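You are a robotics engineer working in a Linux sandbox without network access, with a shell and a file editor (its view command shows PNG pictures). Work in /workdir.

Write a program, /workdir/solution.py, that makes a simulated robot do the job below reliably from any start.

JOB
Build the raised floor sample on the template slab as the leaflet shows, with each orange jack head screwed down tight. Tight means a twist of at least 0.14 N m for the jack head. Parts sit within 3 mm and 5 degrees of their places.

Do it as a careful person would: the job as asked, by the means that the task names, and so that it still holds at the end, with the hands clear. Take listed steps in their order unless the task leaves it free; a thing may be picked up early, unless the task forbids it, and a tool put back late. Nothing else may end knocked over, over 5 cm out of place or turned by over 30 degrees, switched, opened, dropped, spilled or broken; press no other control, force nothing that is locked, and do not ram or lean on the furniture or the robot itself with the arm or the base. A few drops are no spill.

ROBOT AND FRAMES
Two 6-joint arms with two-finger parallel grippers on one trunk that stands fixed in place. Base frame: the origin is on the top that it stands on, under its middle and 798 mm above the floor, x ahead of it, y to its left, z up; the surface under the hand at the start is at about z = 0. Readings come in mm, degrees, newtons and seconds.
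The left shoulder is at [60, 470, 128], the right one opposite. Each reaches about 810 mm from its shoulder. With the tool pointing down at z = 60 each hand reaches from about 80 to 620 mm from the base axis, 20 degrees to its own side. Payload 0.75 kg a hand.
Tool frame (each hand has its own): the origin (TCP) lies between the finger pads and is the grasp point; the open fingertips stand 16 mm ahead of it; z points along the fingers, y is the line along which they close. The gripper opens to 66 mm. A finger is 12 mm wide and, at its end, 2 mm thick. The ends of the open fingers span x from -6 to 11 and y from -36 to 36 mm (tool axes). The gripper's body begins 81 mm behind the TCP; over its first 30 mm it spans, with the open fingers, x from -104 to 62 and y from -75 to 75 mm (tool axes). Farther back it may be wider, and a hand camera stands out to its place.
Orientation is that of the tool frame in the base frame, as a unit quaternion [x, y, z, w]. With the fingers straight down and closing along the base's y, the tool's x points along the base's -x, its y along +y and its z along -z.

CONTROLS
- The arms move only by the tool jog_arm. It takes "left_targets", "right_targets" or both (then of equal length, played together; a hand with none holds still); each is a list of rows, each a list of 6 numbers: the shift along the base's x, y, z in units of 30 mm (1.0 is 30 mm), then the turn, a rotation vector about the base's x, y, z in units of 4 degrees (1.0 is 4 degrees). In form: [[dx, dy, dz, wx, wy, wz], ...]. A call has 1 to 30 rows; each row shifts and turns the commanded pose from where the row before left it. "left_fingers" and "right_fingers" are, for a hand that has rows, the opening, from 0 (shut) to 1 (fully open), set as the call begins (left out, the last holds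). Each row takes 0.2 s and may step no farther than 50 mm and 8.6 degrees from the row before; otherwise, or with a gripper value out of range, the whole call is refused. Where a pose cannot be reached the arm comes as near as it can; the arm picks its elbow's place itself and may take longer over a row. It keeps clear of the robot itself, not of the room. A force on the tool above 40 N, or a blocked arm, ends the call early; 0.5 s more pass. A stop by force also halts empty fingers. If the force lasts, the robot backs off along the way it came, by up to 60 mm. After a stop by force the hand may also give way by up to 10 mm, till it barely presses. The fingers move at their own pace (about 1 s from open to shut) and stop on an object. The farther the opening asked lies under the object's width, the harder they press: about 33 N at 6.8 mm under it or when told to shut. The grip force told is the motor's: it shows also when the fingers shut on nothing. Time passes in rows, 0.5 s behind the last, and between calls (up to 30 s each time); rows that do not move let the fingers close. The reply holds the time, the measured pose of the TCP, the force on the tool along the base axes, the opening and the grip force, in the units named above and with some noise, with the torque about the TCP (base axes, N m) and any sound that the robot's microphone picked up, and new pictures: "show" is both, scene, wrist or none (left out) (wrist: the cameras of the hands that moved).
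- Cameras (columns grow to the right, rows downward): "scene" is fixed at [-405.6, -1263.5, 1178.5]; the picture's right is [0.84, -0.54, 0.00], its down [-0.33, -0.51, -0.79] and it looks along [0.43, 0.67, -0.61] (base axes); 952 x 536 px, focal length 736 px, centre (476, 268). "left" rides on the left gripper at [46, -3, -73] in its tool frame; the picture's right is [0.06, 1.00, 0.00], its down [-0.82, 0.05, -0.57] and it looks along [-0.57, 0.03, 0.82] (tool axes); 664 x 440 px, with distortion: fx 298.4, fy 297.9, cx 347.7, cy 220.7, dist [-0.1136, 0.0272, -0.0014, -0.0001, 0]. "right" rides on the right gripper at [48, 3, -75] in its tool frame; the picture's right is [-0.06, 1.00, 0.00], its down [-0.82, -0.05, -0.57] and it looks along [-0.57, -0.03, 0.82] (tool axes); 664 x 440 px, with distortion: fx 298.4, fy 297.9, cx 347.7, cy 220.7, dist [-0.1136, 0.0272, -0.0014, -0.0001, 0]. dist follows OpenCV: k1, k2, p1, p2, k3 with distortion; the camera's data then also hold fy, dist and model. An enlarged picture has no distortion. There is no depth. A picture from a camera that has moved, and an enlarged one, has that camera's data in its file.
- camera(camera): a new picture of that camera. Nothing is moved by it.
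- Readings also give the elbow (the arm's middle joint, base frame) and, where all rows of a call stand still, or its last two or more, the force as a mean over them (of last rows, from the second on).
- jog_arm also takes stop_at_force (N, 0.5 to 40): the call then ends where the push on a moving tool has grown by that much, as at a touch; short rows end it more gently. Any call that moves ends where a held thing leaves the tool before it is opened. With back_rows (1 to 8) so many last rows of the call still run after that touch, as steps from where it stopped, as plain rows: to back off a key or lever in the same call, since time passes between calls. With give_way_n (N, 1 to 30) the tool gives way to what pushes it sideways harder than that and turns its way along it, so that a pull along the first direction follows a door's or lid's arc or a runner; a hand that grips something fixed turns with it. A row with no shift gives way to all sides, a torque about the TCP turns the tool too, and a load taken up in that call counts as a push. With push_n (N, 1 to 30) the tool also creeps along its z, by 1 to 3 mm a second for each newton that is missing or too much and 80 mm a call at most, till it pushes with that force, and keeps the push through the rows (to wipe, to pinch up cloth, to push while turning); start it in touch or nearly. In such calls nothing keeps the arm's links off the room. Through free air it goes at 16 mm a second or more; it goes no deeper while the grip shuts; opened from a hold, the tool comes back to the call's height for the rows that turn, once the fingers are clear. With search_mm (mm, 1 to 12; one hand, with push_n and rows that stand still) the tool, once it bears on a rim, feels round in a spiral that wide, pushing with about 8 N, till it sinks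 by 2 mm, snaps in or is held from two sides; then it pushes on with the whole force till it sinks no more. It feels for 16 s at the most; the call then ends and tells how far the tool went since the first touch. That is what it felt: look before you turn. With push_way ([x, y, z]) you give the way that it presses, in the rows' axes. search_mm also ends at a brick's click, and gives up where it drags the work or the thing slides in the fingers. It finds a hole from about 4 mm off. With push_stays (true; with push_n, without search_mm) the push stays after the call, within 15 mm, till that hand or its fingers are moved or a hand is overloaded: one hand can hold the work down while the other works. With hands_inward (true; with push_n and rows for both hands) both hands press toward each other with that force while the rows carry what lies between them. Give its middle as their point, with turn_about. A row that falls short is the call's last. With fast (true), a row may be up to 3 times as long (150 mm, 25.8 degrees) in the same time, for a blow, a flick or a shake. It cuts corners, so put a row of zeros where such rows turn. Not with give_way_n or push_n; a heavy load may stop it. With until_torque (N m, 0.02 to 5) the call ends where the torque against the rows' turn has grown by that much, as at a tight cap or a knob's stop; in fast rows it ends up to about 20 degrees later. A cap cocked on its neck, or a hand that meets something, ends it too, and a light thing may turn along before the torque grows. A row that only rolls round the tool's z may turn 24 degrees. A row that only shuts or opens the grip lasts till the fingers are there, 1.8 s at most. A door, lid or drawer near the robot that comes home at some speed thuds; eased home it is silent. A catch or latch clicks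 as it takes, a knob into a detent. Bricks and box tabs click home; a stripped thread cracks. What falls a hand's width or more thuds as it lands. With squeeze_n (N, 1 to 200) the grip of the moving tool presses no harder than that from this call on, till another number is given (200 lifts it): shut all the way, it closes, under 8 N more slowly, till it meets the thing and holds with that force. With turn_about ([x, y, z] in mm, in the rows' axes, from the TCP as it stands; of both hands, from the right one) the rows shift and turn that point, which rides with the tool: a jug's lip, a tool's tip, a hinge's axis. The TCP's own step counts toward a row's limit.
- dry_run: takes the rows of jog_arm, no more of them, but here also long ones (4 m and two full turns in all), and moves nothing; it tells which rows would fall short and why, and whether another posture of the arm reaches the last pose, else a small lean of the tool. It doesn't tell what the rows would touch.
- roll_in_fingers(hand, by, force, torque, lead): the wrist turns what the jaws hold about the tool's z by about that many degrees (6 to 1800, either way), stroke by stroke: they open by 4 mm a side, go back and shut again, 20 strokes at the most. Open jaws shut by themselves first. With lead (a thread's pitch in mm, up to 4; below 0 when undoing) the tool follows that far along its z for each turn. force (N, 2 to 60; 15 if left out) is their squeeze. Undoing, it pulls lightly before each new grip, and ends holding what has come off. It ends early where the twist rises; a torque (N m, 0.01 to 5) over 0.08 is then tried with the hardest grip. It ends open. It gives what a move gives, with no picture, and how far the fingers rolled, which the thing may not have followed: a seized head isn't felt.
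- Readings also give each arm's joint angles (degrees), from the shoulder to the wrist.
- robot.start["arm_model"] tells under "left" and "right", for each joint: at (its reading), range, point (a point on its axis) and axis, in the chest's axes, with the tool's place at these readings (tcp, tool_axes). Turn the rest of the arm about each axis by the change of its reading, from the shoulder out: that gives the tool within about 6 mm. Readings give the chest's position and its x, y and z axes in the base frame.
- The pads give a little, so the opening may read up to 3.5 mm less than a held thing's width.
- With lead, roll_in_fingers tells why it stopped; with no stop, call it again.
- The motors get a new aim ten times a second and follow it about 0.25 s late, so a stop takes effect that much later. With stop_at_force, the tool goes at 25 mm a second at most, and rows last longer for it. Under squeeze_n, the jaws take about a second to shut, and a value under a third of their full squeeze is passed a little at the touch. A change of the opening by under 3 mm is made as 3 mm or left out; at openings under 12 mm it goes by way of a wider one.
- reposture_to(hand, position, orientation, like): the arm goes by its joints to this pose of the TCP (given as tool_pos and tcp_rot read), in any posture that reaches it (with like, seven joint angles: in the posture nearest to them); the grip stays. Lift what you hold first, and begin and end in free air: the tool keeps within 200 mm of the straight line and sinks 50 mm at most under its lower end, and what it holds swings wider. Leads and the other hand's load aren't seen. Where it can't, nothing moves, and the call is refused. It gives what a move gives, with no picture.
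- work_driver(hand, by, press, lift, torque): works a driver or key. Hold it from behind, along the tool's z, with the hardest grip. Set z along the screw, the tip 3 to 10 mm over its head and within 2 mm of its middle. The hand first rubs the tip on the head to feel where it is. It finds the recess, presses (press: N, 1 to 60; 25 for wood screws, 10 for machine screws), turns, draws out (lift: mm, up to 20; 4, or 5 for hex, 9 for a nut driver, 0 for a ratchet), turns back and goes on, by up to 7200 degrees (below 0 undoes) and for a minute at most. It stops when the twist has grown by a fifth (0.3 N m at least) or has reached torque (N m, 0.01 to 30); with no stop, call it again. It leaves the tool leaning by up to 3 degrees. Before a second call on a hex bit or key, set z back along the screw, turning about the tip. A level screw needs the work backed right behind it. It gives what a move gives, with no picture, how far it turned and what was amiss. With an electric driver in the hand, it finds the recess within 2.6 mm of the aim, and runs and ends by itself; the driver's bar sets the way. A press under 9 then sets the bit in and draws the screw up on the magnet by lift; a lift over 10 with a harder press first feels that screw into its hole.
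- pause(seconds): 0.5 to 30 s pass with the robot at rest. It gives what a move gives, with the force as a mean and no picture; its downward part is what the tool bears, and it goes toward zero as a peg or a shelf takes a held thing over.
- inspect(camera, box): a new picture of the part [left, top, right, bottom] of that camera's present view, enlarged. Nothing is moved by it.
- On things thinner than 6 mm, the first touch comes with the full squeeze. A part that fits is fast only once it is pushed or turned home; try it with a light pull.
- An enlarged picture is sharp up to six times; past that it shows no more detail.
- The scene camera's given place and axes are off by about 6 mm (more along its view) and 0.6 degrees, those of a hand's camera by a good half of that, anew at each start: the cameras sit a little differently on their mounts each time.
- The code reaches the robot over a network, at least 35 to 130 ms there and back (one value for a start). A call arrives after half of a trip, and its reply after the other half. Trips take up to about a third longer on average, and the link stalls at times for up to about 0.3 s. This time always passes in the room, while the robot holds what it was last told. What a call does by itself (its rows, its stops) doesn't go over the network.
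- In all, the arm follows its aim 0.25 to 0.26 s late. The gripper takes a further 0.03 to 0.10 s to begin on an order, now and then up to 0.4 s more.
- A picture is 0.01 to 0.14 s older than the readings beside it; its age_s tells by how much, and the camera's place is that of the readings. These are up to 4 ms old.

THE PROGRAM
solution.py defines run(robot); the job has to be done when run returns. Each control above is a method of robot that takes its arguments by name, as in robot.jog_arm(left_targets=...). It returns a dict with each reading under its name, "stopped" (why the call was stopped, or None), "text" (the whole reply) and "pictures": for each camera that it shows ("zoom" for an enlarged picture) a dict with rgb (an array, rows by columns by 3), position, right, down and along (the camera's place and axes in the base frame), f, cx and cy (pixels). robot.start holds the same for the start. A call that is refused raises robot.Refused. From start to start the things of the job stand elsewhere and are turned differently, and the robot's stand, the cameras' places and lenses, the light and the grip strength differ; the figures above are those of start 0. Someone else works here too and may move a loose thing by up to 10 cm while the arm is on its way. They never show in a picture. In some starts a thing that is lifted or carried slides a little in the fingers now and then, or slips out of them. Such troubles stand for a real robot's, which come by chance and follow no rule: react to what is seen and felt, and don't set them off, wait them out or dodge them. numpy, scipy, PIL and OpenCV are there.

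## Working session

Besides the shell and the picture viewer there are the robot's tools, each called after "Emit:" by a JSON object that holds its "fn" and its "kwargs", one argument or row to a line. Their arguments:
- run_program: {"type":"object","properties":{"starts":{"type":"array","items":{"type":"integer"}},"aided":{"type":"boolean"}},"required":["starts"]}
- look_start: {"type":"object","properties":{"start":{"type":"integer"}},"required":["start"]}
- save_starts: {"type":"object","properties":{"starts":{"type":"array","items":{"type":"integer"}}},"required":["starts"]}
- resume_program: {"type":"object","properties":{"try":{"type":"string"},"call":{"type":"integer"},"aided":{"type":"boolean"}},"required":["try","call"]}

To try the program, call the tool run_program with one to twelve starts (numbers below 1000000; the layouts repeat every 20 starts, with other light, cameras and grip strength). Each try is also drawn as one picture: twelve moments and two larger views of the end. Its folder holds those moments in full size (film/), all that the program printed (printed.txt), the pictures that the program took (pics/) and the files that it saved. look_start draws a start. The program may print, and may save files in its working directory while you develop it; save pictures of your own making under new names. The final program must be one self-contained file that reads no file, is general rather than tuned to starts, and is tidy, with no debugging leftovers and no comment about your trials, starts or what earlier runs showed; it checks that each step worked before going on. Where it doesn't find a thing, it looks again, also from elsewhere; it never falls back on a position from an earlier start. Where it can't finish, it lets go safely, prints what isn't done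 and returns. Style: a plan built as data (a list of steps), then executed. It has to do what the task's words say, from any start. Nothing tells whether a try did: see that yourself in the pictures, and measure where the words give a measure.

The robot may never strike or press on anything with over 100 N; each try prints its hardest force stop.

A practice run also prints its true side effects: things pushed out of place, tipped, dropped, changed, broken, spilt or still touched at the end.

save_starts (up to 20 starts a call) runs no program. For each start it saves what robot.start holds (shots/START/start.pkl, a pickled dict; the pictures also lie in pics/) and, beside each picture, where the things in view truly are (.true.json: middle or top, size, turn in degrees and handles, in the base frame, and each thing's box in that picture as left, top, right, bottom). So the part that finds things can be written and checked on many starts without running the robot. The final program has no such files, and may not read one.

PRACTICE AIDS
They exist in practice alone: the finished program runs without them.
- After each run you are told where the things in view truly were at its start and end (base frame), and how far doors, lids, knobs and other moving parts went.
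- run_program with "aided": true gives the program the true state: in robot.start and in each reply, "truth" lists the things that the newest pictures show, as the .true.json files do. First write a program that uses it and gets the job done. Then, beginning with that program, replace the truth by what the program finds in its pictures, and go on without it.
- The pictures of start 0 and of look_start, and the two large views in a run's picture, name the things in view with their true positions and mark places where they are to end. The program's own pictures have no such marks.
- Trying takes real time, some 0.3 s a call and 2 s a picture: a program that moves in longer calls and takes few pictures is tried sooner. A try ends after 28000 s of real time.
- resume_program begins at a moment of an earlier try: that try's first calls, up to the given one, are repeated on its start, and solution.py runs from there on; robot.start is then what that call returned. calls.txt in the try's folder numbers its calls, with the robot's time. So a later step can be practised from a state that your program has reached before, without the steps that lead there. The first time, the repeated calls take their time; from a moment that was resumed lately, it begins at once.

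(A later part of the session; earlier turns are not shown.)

View /workdir/v_c.png

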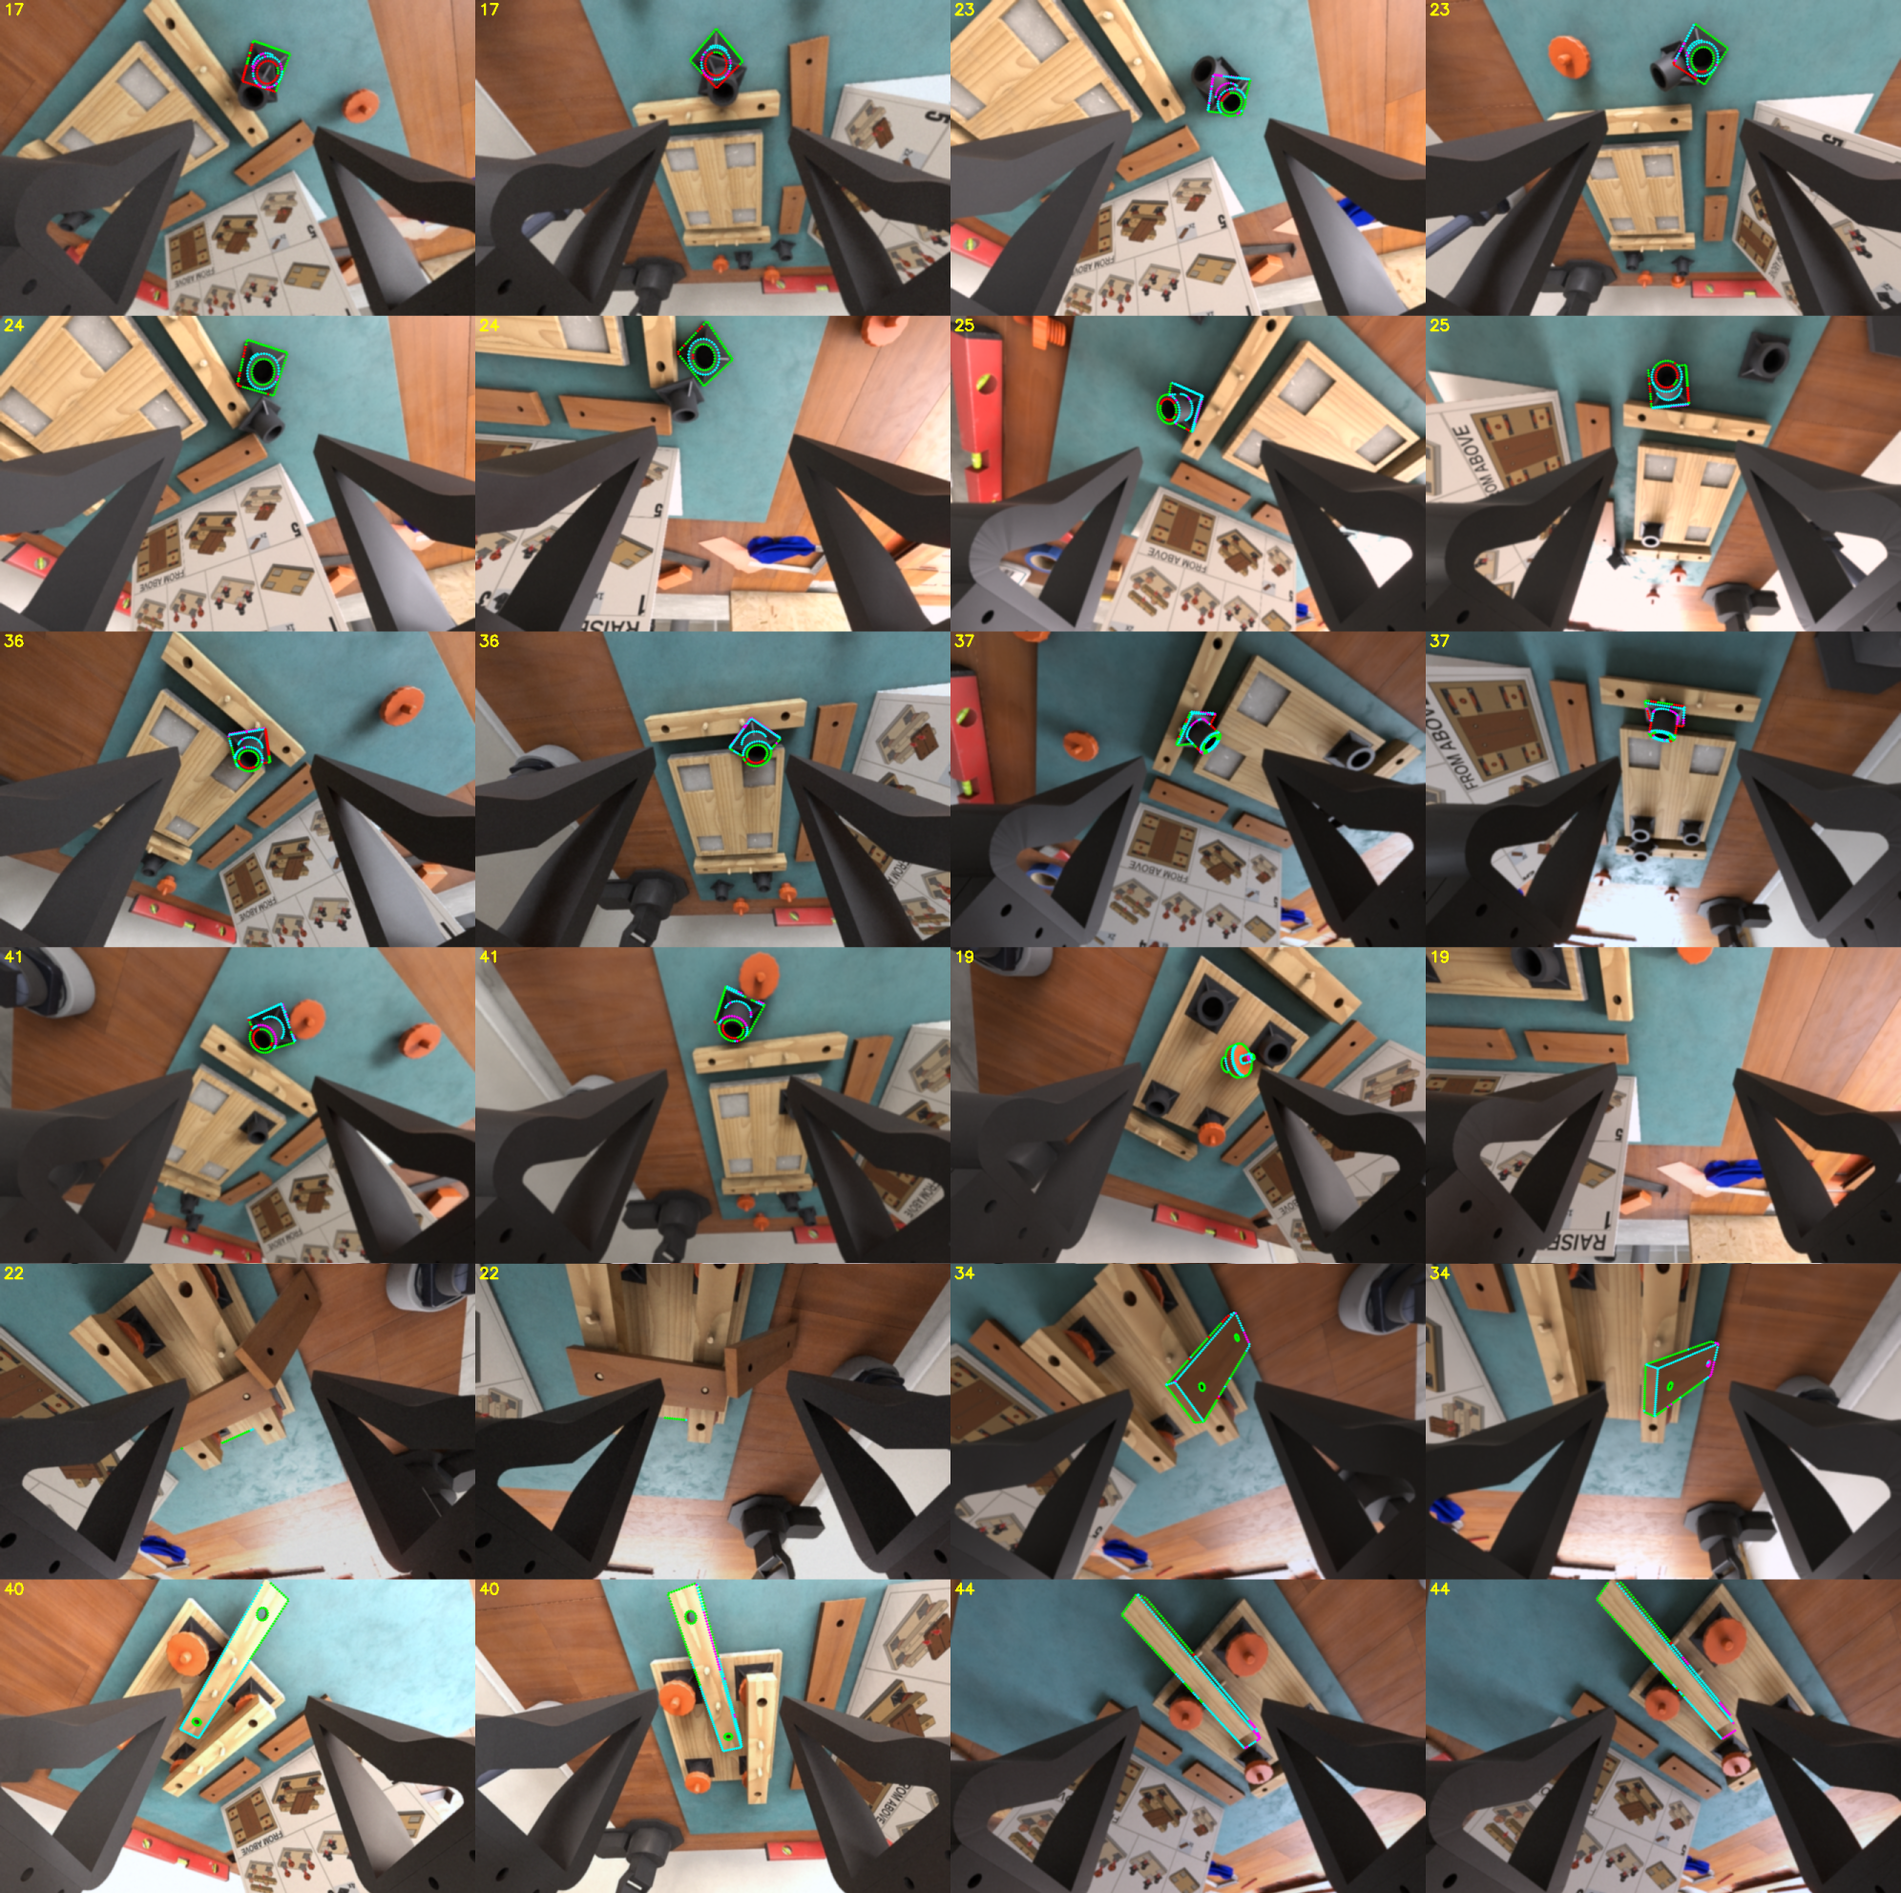

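```bash
cd /workdir; wc -l src/*; cat src/h_job.py
```

```text
   96 src/a_geom.py
  103 src/b_solid.py
  112 src/c_parts.py
  183 src/d_fit.py
  160 src/d_search.py
  316 src/e_arm.py
  156 src/f_site.py
  183 src/g_plan.py
  440 src/h_job.py
 1749 total


# ---------------------------------------------------------------- the job

# Poses of a hand as x, y (from the slab, y toward its own side), z, yaw (toward the other side) and lean.
OVERVIEWS = [(0, 300, 330, 90, 0), (-50, 200, 330, 60, 0), (70, 250, 300, 110, 10)]
GAUGING = [(-15, 130, 150, 90, 8), (-15, 130, 150, 15, 8), (-15, 130, 150, 150, 8), (-75, 170, 210, 50, 0),
           (-115, 130, 120, 40, 20), (55, 150, 130, 110, 10)]
SURVEYS = ([(115, 280, 290, 0, 0), (-45, 330, 320, 0, 0), (45, 560, 330, 90, 0), (45, 410, 330, 90, 0)],
           [(0, 250, 330, 90, 0), (-70, 80, 300, 10, 0), (-110, 250, 300, 0, -10), (130, 450, 300, 0, 10),
            (120, 480, 300, 140, 0), (45, 660, 330, 90, 0)])
PARKING, AHEAD = (230, 430, 300, 20, 0), pose((350, 0, 0))

ATTEMPTS, TIME_LIMIT = 9, 6000


@dataclass
class Step:
    action: str
    kind: Kind = SLAB
    place: tuple = None

    def __str__(self):
        return f"{self.action} {self.kind.name}" + (f" at {self.place[:2]}" if self.place else "")


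PLAN = ([Step("gauge")]
        + [Step("set", FOOT, (x, y, 0)) for y in (95, -95) for x in (60, -60)]
        + [Step(action, HEAD, (x, y, 0)) for y in (-95, 95) for x in (60, -60) for action in ("set", "screw")]
        + [Step("set", BATTEN, (x, 0, 90)) for x in (60, -60)]
        + [Step("set", BOARD, (0, y, 0)) for y in (28.5, -28.5)]
        + [Step("check", BOARD, (0, 28.5, 0))])


def open_places(site, kind):
    return [step.place for step in PLAN if step.action == "set" and step.kind is kind and not site.at(kind, step.place)]


def stance(arm, spot, origin=np.eye(4)):
    x, y, z, yaw, lean = spot
    return arm.within_reach(pointing((origin[0, 3] + x, origin[1, 3] + arm.side * y, z), -arm.side * yaw, lean))


def stepped_back(tool, kind):
    """The pose from which the camera sees the near end of a long part, too."""
    return shifted(tool, unit(tool[:3, 0] * (1, 1, 0)) * 80 * kind.long)


@dataclass
class Hold:
    """A part in a hand, with its pose in the tool frame and the opening at which the fingers met it."""
    arm: Arm
    part: Part
    T: np.ndarray
    width: float

    def follow(self):
        self.part.T = self.arm.tool @ self.T


class Builder:
    def __init__(self, robot):
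        self.arms, self.mishaps = [Arm(robot, "right"), Arm(robot, "left")], (Mishap, robot.Refused)
        self.site, self.hold, self.goal = None, None, None
        self.busy, self.surveys = list(self.arms), list(SURVEYS)
        self.overviews = {arm: itertools.cycle(OVERVIEWS) for arm in self.arms}

    @property
    def time(self):
        return max(arm.reply["time_s"] for arm in self.arms)

    @property
    def busy_first(self):
        return sorted(self.arms, key=lambda arm: arm not in self.busy)

    # ---- getting about

    def travel(self, arm, goal, opening=None):
        """Take the hand and its load to the goal over all that is in the way, with the other hand parked."""
        for other in [other for other in self.busy if other is not arm]:
            self.park(other)
        self.busy, self.goal = [arm], goal
        self.fly(arm, goal, opening)

    def park(self, arm):
        self.fly(arm, stance(arm, PARKING), FULL_OPENING)

    def fly(self, arm, goal, opening):
        start, top = arm.tool, 140.0
        load = self.hold if self.hold and self.hold.arm is arm else None
        if self.site:
            points = [HAND_BODY, finger_points(arm.opening)] + ([apply(load.T, load.part.kind.bulk)] if load else [])
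            relief, points = Relief(self.site.bodies(load and load.part), 15.0), np.vstack(points)
            relief.heights = np.maximum(relief.heights, CLUTTER_HEIGHT - 10)
            way = [start] + [arm.model.tool(reading) for reading in arm.readings(arm.reading, goal, 15)]
            top = max(T[2, 3] + HEADROOM - relief.clearance(apply(T, points)) for T in way)
        poses = []
        if norm(difference(goal, start) * (1, 1, 0, 2, 2, 2)) > 25:
            rise, fall = top + 10 - start[2, 3], top - goal[2, 3]
            poses += [raised(start, height) for height in (30, rise) if 0 < height <= rise]
            poses += [raised(goal, max(fall, 15))]
        arm.move(*map(arm.within_reach, poses + [goal]), pace=35 if load else 45, rest=1, opening=opening)

    # ---- finding things

    def find_slab(self, arm, known):
        """Sight the slab from a hand whose errors aren't known yet; returns its pose, a known one by choice."""
        mat = [([box(*TABLE.T, (0, MAT_HEIGHT), TEAL, False)], np.eye(4))]
        for spot in itertools.islice(self.overviews[arm], len(OVERVIEWS)):
            self.travel(arm, stance(arm, spot, *known or [AHEAD]), FULL_OPENING)
            arm.balance(arm.look())
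            view = arm.look()
            finds = search(view, SLAB, [], mat, np.array([(200.0, -320.0), (520.0, 320.0)]), 3, least=0.3)
            guesses = known + [levelled(SLAB.like(find.T, np.eye(4)), MAT_HEIGHT + SLAB_HEIGHT) for find in finds]
            sightings = [(arm.sight_slab(view, slab, mat, 6), slab) for slab in guesses]
            sighting, slab = max(sightings, key=lambda pair: pair[0].support, default=(None, None))
            if sighting and sighting.support > 0.55:
                arm.sightings.append(sighting)
                return known[0] if known else slab
        raise Mishap("the slab isn't found")

    def gauge(self, _step):
        """Calibrate both arms on the slab, which also fixes where the slab is."""
        self.site, known = None, []
        for arm in self.arms:
            arm.forget()
            slab, closeups = self.find_slab(arm, known), []
            for index, spot in enumerate(GAUGING):
                slab = self.adjust(arm, slab)
                self.travel(arm, stance(arm, spot, slab))
                closeups.append(arm.look(apply(arm.tool, FINGERTIP), 34))
                arm.sightings.append(arm.sight_slab(arm.look(), slab, [(GROUND, slab)], 6 if index < 2 else 3))
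            arm.sight_fingers(closeups)
            for _ in range(4):
                slab = self.adjust(arm, slab)
                arm.sightings = [arm.sight_slab(sighting.view, slab, [(GROUND, slab)]) for sighting in arm.sightings]
            if arm.calibrate(slab) < 4:
                raise Mishap(f"the {arm.name} camera didn't see the slab well enough")
            known = [slab]
        self.site = Site(known[0])

    def adjust(self, arm, slab):
        """Calibrate an arm; the first arm's base says where the slab is."""
        arm.calibrate(slab)
        if arm is self.arms[0]:
            slab = levelled(inv(arm.model.base) @ slab, slab[2, 3])
            arm.calibrate(slab)
        return slab

    def survey(self, spots):
        """Look over the table with both hands and list the parts that are still missing."""
        site, finds = self.site, []

        def missing(kind):
            return len(site.loose(kind)) < len(open_places(site, kind))

        for arm in self.busy_first:
            for spot in spots:
                self.calm(self.travel, arm, stance(arm, spot, site.slab.T), FULL_OPENING)
                view = arm.look()
                finds += [(find, view.eye) for kind in filter(missing, LAYERS[1:])
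                          for find in site.search(view, kind, view.eye + 60 * view.T[:3, 2], 380, 4)]
        for find, eye in sorted(finds, key=lambda pair: -site.credit(pair[0])):
            if missing(find.kind) and site.credit(find) > 0.55:
                site.parts.append(Part(find.kind, find.T, find.middle - eye))

    def spot(self, arm, part, half, least):
        """Look for a part around where it was; tells whether it is seen."""
        view = arm.look()
        finds = [find for find in self.site.search(view, part.kind, part.middle, half, 3, part)
                 if find.score > least and find.support > 0.45 or find.support > 0.65]
        if finds:
            best = max(finds, key=lambda find: find.score + find.support - norm(find.middle - part.middle) / 1000)
            part.T, part.sight = part.kind.like(best.T, part.T), best.middle - view.eye
        return bool(finds)

    def refind(self, arm, part):
        """Look for a part from higher up and from two sides; one that isn't seen is struck off the list."""
        for yaw in (heading_of(part.middle - arm.shoulder), -arm.side * 100):
            position = np.r_[part.middle[:2], 270] - about_z(yaw) @ (35, 0, 0)
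            self.travel(arm, arm.within_reach(pointing(position, yaw)), FULL_OPENING)
            if self.spot(arm, part, 230, 0.58):
                return
        self.site.parts.remove(part)
        self.site.phantoms.append(part.middle)
        raise Mishap(f"a {part.kind.name} isn't where it was")

    # ---- setting parts

    def choose(self, kind, place):
        """The way to bring a part to the place, or else to lay one so that it can be brought."""
        site = self.site
        places = [place] + [other for other in open_places(site, kind) if other != place]
        while len(site.loose(kind)) < len(places) and self.surveys:
            self.survey(self.surveys.pop(0))
        if len(site.loose(kind)) >= len(places):
            self.surveys = list(SURVEYS)
        if not site.loose(kind):
            site.phantoms.clear()
            raise Mishap(f"no {kind.name} is found")
        way = allot(site, self.arms, kind, places)
        if way.part.toppled:
            way = righting(site, self.arms, way.part)
        elif way.cost == np.inf:
            way = shifting(site, self.arms, way.part)
        if way.cost == np.inf:
            self.refind(min(self.arms, key=lambda arm: norm(arm.shoulder - way.part.middle)), way.part)
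            raise Mishap(f"no hand can take the {kind.name}")
        return way

    def fetch(self, kind, place):
        """Take a part for the place, looking at it from close by first."""
        for _ in range(9):
            way = self.choose(kind, place)
            arm, part = way.arm, way.part
            before = way.pick @ inv(way.grip)
            self.travel(arm, raised(way.pick, HOVER), Judge(self.site, kind, part).room(way.pick)[0])
            if not self.spot(arm, part, 130, 0.5):
                self.site.failures.append(way.pick)
                self.refind(arm, part)
                continue
            now = kind.like(part.T, before)
            if norm(difference(now, before)) < 12:
                self.take(arm, part, now @ way.grip)
                if way.put is not None:
                    return way
                self.set_down()
        raise Mishap(f"the {kind.name} doesn't stay in one place")

    def seize(self, arm, part, tool):
        arm.descend(tool)
        arm.grip(0)
        if abs(arm.opening - part.width) > 4:
            raise Mishap(f"the fingers missed the {part.kind.name}")

    def take(self, arm, part, tool):
        self.seize(arm, part, tool)
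        T = inv(arm.tool) @ part.T
        T[1, 3] -= apply(T, part.kind.solids[0].centre if part.kind.long else (0, 0, part.kind.hold))[1]
        self.hold = Hold(arm, part, T, arm.opening)
        arm.rise(36)
        if part.kind.long:
            self.examine(arm.look())

    def examine(self, view):
        """See how the part lies in the fingers, where it may have slid or swung; tells whether it is seen."""
        hold, kind = self.hold, self.hold.part.kind
        hold.follow()
        tool, others = hold.arm.tool, self.site.bodies(hold.part)
        T, support = refit([view], kind, hold.part.T, others, 2, 3, 3, 5)
        if support < 0.62:
            guesses = [tool @ pose((0, 0, slide), about_y(swing)) @ hold.T for slide in (0, 8) for swing in (-9, 0, 9)]
            T, support = likeliest([(T, support + 0.02)] + [refit([view], kind, G, others, 4, 6, 3, 10) for G in guesses])
        if support > 0.44:
            hold.T, hold.part.T = inv(tool) @ T, T
        return support > 0.44

    def insert(self, way, place):
        """Bring the held part into its seat, measuring part and seat in one picture before each try."""
        arm, hold, kind = way.arm, self.hold, way.part.kind
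        turned = way.put @ inv(way.grip)
        hold.T = kind.like(hold.T, inv(way.grip))
        for over_middle, probe in ((False, 0), (True, 0), (False, 1.2), (False, -1.2)):
            aside = (self.site.slab.T[:3, 3] - turned[:3, 3]) * (1, 1, 0) * (over_middle or kind.long)
            self.travel(arm, stepped_back(shifted(turned, aside + UP * (kind.depth + 28)) @ inv(hold.T), kind))
            view = arm.look()
            if not self.examine(view):
                raise Mishap(f"the {kind.name} has shifted in the fingers")
            correction = self.site.locate(view, hold.part)
            tool = inv(correction) @ kind.like(self.site.seat(kind, place), turned) @ inv(hold.T) @ pose((probe, 0, 0))
            left = arm.lower(tool, kind.depth, kind.push, max(kind.sockets[-1][0], 30))
            if left < kind.drop and (left < 3 or not self.examine(arm.look()) or tilt_of(hold.part.T) < 2.5):
                return
            arm.rise(kind.depth + 36)
        raise Mishap(f"the {kind.name} doesn't go into its seat")

    def release(self):
        arm, part = self.hold.arm, self.hold.part
        self.hold.follow()
        self.hold = None
        arm.move(raised(arm.command, 4))
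        arm.grip(part.kind.width + part.kind.slack)
        arm.rise(HOVER)

    def measure(self, arm, part, *guesses):
        """Find a part on the slab from where the hand is, starting from these poses; tells whether it is seen."""
        before, view = self.site.slab.T, arm.look()
        view.T = self.site.locate(view, part) @ view.T
        slide, others = self.site.slab.T @ inv(before), self.site.bodies(part)
        T, support = likeliest(refit([view], part.kind, slide @ T, others, 3, 2, 2, 6) for T in guesses)
        if support > 0.45:
            part.T = part.kind.like(T, part.T)
        return support > 0.45

    def press(self, part):
        """Push a part that sticks on its pegs down with the shut fingers, toward its higher end."""
        kind = part.kind
        along = kind.sockets[-1][0] * np.clip(np.degrees(part.T[2, 0]) / 2, -0.7, 0.7)
        top = apply(part.T, (along, 0, kind.solids[0].corners[:, 2].max()))
        arm, tool = reaching(self.site, self.busy_first, part, top + UP * FINGERTIP[2], 35)
        tool = pose(top, tool[:3, :3]) @ pose(-FINGERTIP)
        self.travel(arm, raised(tool, 30), 0)
        arm.grip(0)
        arm.lower(raised(tool, -kind.depth), kind.depth, 12)
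        arm.rise(45)

    def settle(self, part, place):
        """See whether a part sits in its place, pressing a long one home if it sticks."""
        kind, arm, part.place = part.kind, part.way.arm, None
        for tries in range(4):
            if kind.long or tries:
                self.travel(arm, stepped_back(raised(part.way.put, HOVER + 10 * tries), kind), FULL_OPENING)
            seat = kind.like(self.site.seat(kind, place), part.T)
            if not self.measure(arm, part, seat, part.T):
                continue
            miss = difference(part.T, kind.like(self.site.seat(kind, place), part.T))
            if norm(miss[:2]) > 3.5 or abs(miss[5]) > 3.5:
                return False
            if miss[2] < 2 and tilt_of(part.T) < (1.5 if kind.long else 4):
                part.place = place
                return True
            if not kind.long or tries == 3:
                return False
            self.press(part)
        return False

    def set(self, step):
        """Bring a part to its place and see that it sits there."""
        way = self.fetch(step.kind, step.place)
        way.part.way = way
        self.insert(way, step.place)
        self.release()
        if not self.calm(self.settle, way.part, step.place):
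            raise Mishap(f"the {step.kind.name} doesn't sit in its place")

    def check(self, step):
        """See that a part still sits in its place, and set it again if it doesn't."""
        part = self.site.at(step.kind, step.place)
        if not (part and self.calm(self.settle, part, step.place)):
            self.set(step)

    def screw(self, step):
        """Screw a jack head down stroke by stroke till it is tight, and see that it has gone the whole way."""
        part = self.site.at(HEAD, step.place)
        arm, tool, sweep = winding(self.site, self.busy_first, part)
        _, lookout = reaching(self.site, [arm], part, tool[:3, 3], 10)

        def home():
            return raised(self.site.seat(HEAD, step.place), -THREAD_LENGTH)

        def thread_left():
            self.travel(arm, raised(lookout, HOVER - 8), FULL_OPENING)
            if not self.measure(arm, part, *(raised(home(), share * THREAD_LENGTH) for share in (0, 0.5, 1))):
                raise Mishap("the jack head isn't seen in its place")
            return part.T[2, 3] - home()[2, 3]

        left, tight = thread_left(), False
        for _ in range(2 + 1300 // sweep):
            grasp = pose(apply(home(), (0, 0, HEAD.hold + max(left, 0) - 2)), tool[:3, :3])
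            arm.move(arm.within_reach(raised(grasp, 42)))
            self.seize(arm, part, grasp)
            turned, tight = arm.stroke(sweep)
            arm.grip(FULL_OPENING)
            arm.rise(HOVER)
            left -= turned / 360 * THREAD_PITCH
            if tight or left < -2.5:
                break
        if thread_left() > 5 or not tight:
            raise Mishap("the jack head isn't down tight")

    # ---- mishaps

    def recover(self):
        """Free the hand that was at work, and find what it had again."""
        arm, hold = self.busy[0], self.hold
        if hold and abs(arm.opening - hold.width) < 5:
            return self.set_down()
        self.hold = None
        if hold:
            hold.follow()
            self.site.let_fall(hold.part)
        if arm.shut:
            arm.grip(arm.opening + 2 * GAP)
        arm.rise(HOVER)
        if hold:
            self.refind(arm, hold.part)

    def set_down(self):
        """Put the held part on the mat."""
        site, arm, part = self.site, self.hold.arm, self.hold.part
        self.hold.follow()
        puttings = puts(site, self.arms, part.kind, site.seat(part.kind, open_places(site, part.kind)[0]), part)
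        cost, tool = setting_down(site, arm, part, self.hold.T,
                                  lambda T: best_way(part, self.arms, picks(site, self.arms, part, T), puttings).cost)
        if cost == np.inf:
            tool = raised(arm.tool, -Relief(site.bodies(part)).clearance(apply(part.T, part.kind.corners)))
        self.travel(arm, raised(tool, 28))
        arm.lower(raised(tool, -6), 6, 3.5)
        self.release()

    def attempt(self, step):
        """Do a step, with a few more tries after mishaps; tells whether it is done."""
        if self.site:
            self.site.failures.clear()
        for tries in range(ATTEMPTS):
            try:
                if tries:
                    self.surveys = list(SURVEYS)
                    self.recover()
                getattr(self, step.action)(step)
                return True
            except self.mishaps as mishap:
                self.heed(mishap)
            if self.time > TIME_LIMIT:
                break
        self.calm(self.recover)
        return False

    def calm(self, action, *arguments):
        """Do an action, and again if it meets a mishap."""
        for _ in range(3):
            try:
                return action(*arguments)
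            except self.mishaps as mishap:
                self.heed(mishap)

    def heed(self, mishap):
        print(mishap)
        if self.site:
            self.site.failures.append(self.goal)


def run(robot):
    builder = Builder(robot)
    for index, step in enumerate(PLAN):
        if not builder.attempt(step):
            print("Not done: " + "; ".join(map(str, PLAN[index:])))
            break
    for arm in builder.busy_first:
        builder.calm(builder.park, arm)
```

```bash
cd /workdir; cat src/f_site.py
```

```text
# ---------------------------------------------------------------- what is known of the table

FLOORS, BUILDING_AREA = (35.0, 75.0, 113.0), np.array([(-160.0, -195.0), (160.0, 195.0)])


@dataclass(eq=False)
class Part:
    kind: Kind
    T: np.ndarray
    sight: tuple = (0, 0, 0)    # the line along which it was last seen
    place: tuple = None         # where on the slab it sits, once it does
    way: "Way" = None           # how it got there

    @property
    def body(self):
        return self.kind.solids, self.T

    @property
    def middle(self):
        return apply(self.T, self.kind.middle)

    @property
    def toppled(self):
        return abs(self.T[2, 1]) > self.T[2, 2] if self.kind.long else tilt_of(self.T) > 25

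    @property
    def width(self):
        """Between the fingers, as it lies."""
        return self.kind.solids[0].corners[:, 2].max() if self.kind.long and self.toppled else self.kind.width


def levelled(T, z):
    return flat(T[0, 3], T[1, 3], z, yaw_of(T))


class Site:
    """The slab, what is built on it and the parts that still lie about."""

    def __init__(self, slab):
        self.slab, self.parts = Part(SLAB, slab, place=(0, 0, 0)), []
        self.ground, self.leaflet = (GROUND, slab), (LEAFLET, slab)
        self.failures = []      # poses of a hand at which the present step has failed
        self.phantoms = []      # points at which a part was sought in vain
        self.chance = np.random.default_rng(0)

    def loose(self, kind):
        return [part for part in self.parts if part.kind is kind and part.place is None]

    def strays(self, kind):
        """The loose parts that lie on the slab."""
        return [part for part in self.loose(kind) if (abs(apply(inv(self.slab.T), part.middle)[:2]) < (110, 145)).all()]

    def built(self):
        return [self.slab] + [part for part in self.parts if part.place is not None]

    def at(self, kind, place):
        return next((part for part in self.parts if part.kind is kind and part.place == place), None)

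    def bodies(self, *without):
        return [self.ground, self.leaflet] + [part.body for part in [self.slab] + self.parts if part not in without]

    def seat(self, kind, place):
        """The pose for a part at a place: as drawn, but drawn toward where the pegs below it were seen."""
        below = LAYERS[:LAYERS.index(kind)]
        height = sum(layer.pegs[0][2] for layer in below) - (THREAD_LENGTH if HEAD in below else 0)
        T = self.slab.T @ flat(place[0], place[1], height, place[2])
        pegs = np.vstack([apply(part.T, part.kind.pegs) for part in self.built() if part.kind is below[-1]])
        sockets = apply(T, kind.sockets)
        pegs = pegs[np.linalg.norm(pegs[None] - sockets[:, None], axis=2).argmin(1)]
        shift = np.clip(pegs - sockets, -2, 2) * (0.6, 0.6, 0.3)
        span, skew = sockets[-1] - sockets[0], shift[-1] - shift[0]
        spin = np.degrees(np.cross(span, skew)[2] / max(span @ span, 1))
        return nudged(T, np.r_[shift.mean(0), 0, 0, spin])

    def fallen(self, part, spread=0.0, count=1):
        """Poses in which a part may have come to lie that has fallen straight down, give or take the spread."""
        relief, kind = Relief(self.bodies(part)), part.kind
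        poses = [shifted(kind.resting(yaw=yaw_of(part.T) + 0.7 * spin), part.middle * (1, 1, 0) + (x, y, 0))
                 for x, y, spin in self.chance.normal(0, spread, (count, 3))]
        return [raised(T, relief.under(apply(T, kind.core)).max()) for T in poses]

    def locate(self, view, part):
        """Follow the slab, which may have slid; returns the correction that the view's pose needs near the part."""
        built = self.built()
        marks = [other for other in built if other is not part]

        def fitted(start, spread, reach):
            bodies = [(mark.kind.solids, start @ mark.T) for mark in marks]
            found = fit([view], bodies, self.bodies(*marks), spread, part.middle, reach, 5)
            return found.M @ start, found.support * min(found.count / 25, 1)

        wide = [12, 12, 2, 0.3, 0.3, 4], 22
        M, support = fitted(np.eye(4), [2, 2, 1, 0.3, 0.3, 0.4], 5)
        if support < 0.6:
            M, support = likeliest([(M, support + 0.03), fitted(np.eye(4), *wide)])
        if support < 0.45:
            starts = (flat(x, y, 0) for x, y in itertools.product(range(-90, 91, 30), repeat=2))
            M, support = likeliest(fitted(start, *wide) for start in starts)
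            if support < 0.63:
                raise Mishap("the slab isn't seen where it was")
        slide = levelled(M @ self.slab.T, self.slab.T[2, 3]) @ inv(self.slab.T)
        for other in built:
            other.T = slide @ other.T
        return slide @ inv(M)

    def search(self, view, kind, centre, half, most, sought=None):
        """Find parts of a kind around the centre, passing over the known ones save the one that is sought.

        After a failure they may lie anyhow, also on top of what is built.
        """
        area = np.clip([centre[:2] - half, centre[:2] + half], *TABLE)
        others = [part for part in [self.slab] + self.parts if part is not sought]
        known = [part for part in others if part.place is None or part.kind.material == kind.material]
        ground = [self.ground] + [part.body for part in others if part not in known]
        masked, twins = [self.leaflet] + [part.body for part in known], [part for part in others if part.kind is kind]
        finds = search(view, kind, masked, ground, area, most, sought and sought.T, askew=bool(self.failures))
        area, relief = np.clip(area, *(self.slab.middle[:2] + BUILDING_AREA)), Relief(self.bodies(sought), 5.0)
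        top = min(max(part.middle[2] for part in self.built()) + 30, view.eye[2] - 70)
        for floor in FLOORS:
            if self.failures and floor < top and np.ptp(area, axis=0).min() > 20:
                finds += [find for find in search(view, kind, masked, ground, area, 3, None, 0.3, floor, askew=True)
                          if relief.clearance(apply(find.T, kind.bulk)) < 8]
        return [find for find in finds
                if all(norm(np.cross(twin.middle - view.eye, unit(find.middle - view.eye))) > 0.6 * kind.width
                       for twin in twins)]

    def pin_down(self, views, kind, guesses, sought=None):
        """The pose that suits all the views best, and its support: the guesses are fitted, shaken and fitted again."""
        others, floor, chance = self.bodies(sought), Relief([self.ground, self.slab.body]), self.chance

        def fitted(T):
            T, support = refit(views, kind, T, others, 15, 8, 10, 14)
            core = apply(T, kind.core)
            return T, support - (core[:, 2] < floor.under(core)).mean() - 0.03 * (tilt_of(T) > 30)

        def shaken(T):
            shift, turn = chance.normal(size=(2, 3)) * chance.choice([0.3, 1], (2, 1))
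            pivot = apply(T, kind.middle + (chance.choice(kind.corners) - kind.middle) * chance.random())
            return motion(np.r_[T[:3, :3] @ (shift * (8 + 35 * kind.long, 8, 8)), 22 * turn], pivot) @ T

        fits = [fitted(T) for T in guesses]
        for keep in (8, 6, 4, 3, 2, 2, 1, 1):
            best = []
            for T, support in sorted(fits, key=lambda pair: -pair[1]):
                if len(best) < keep and all(norm(difference(kind.like(T, B), B)) > 10 for B, _ in best):
                    best.append((T, support))
            fits = best + [fitted(shaken(T)) for T, _ in best for _ in range(24 // keep)]
        return likeliest(fits)

    def credit(self, find):
        """How far a find is to be believed."""
        heights = Relief([part.body for part in self.parts]).under(apply(find.T, find.kind.core))
        taken = (heights > find.middle[2] - 4).mean() > 0.25
        return find.score - taken - 0.08 * sum(norm(point - find.middle) < 30 for point in self.phantoms)
```

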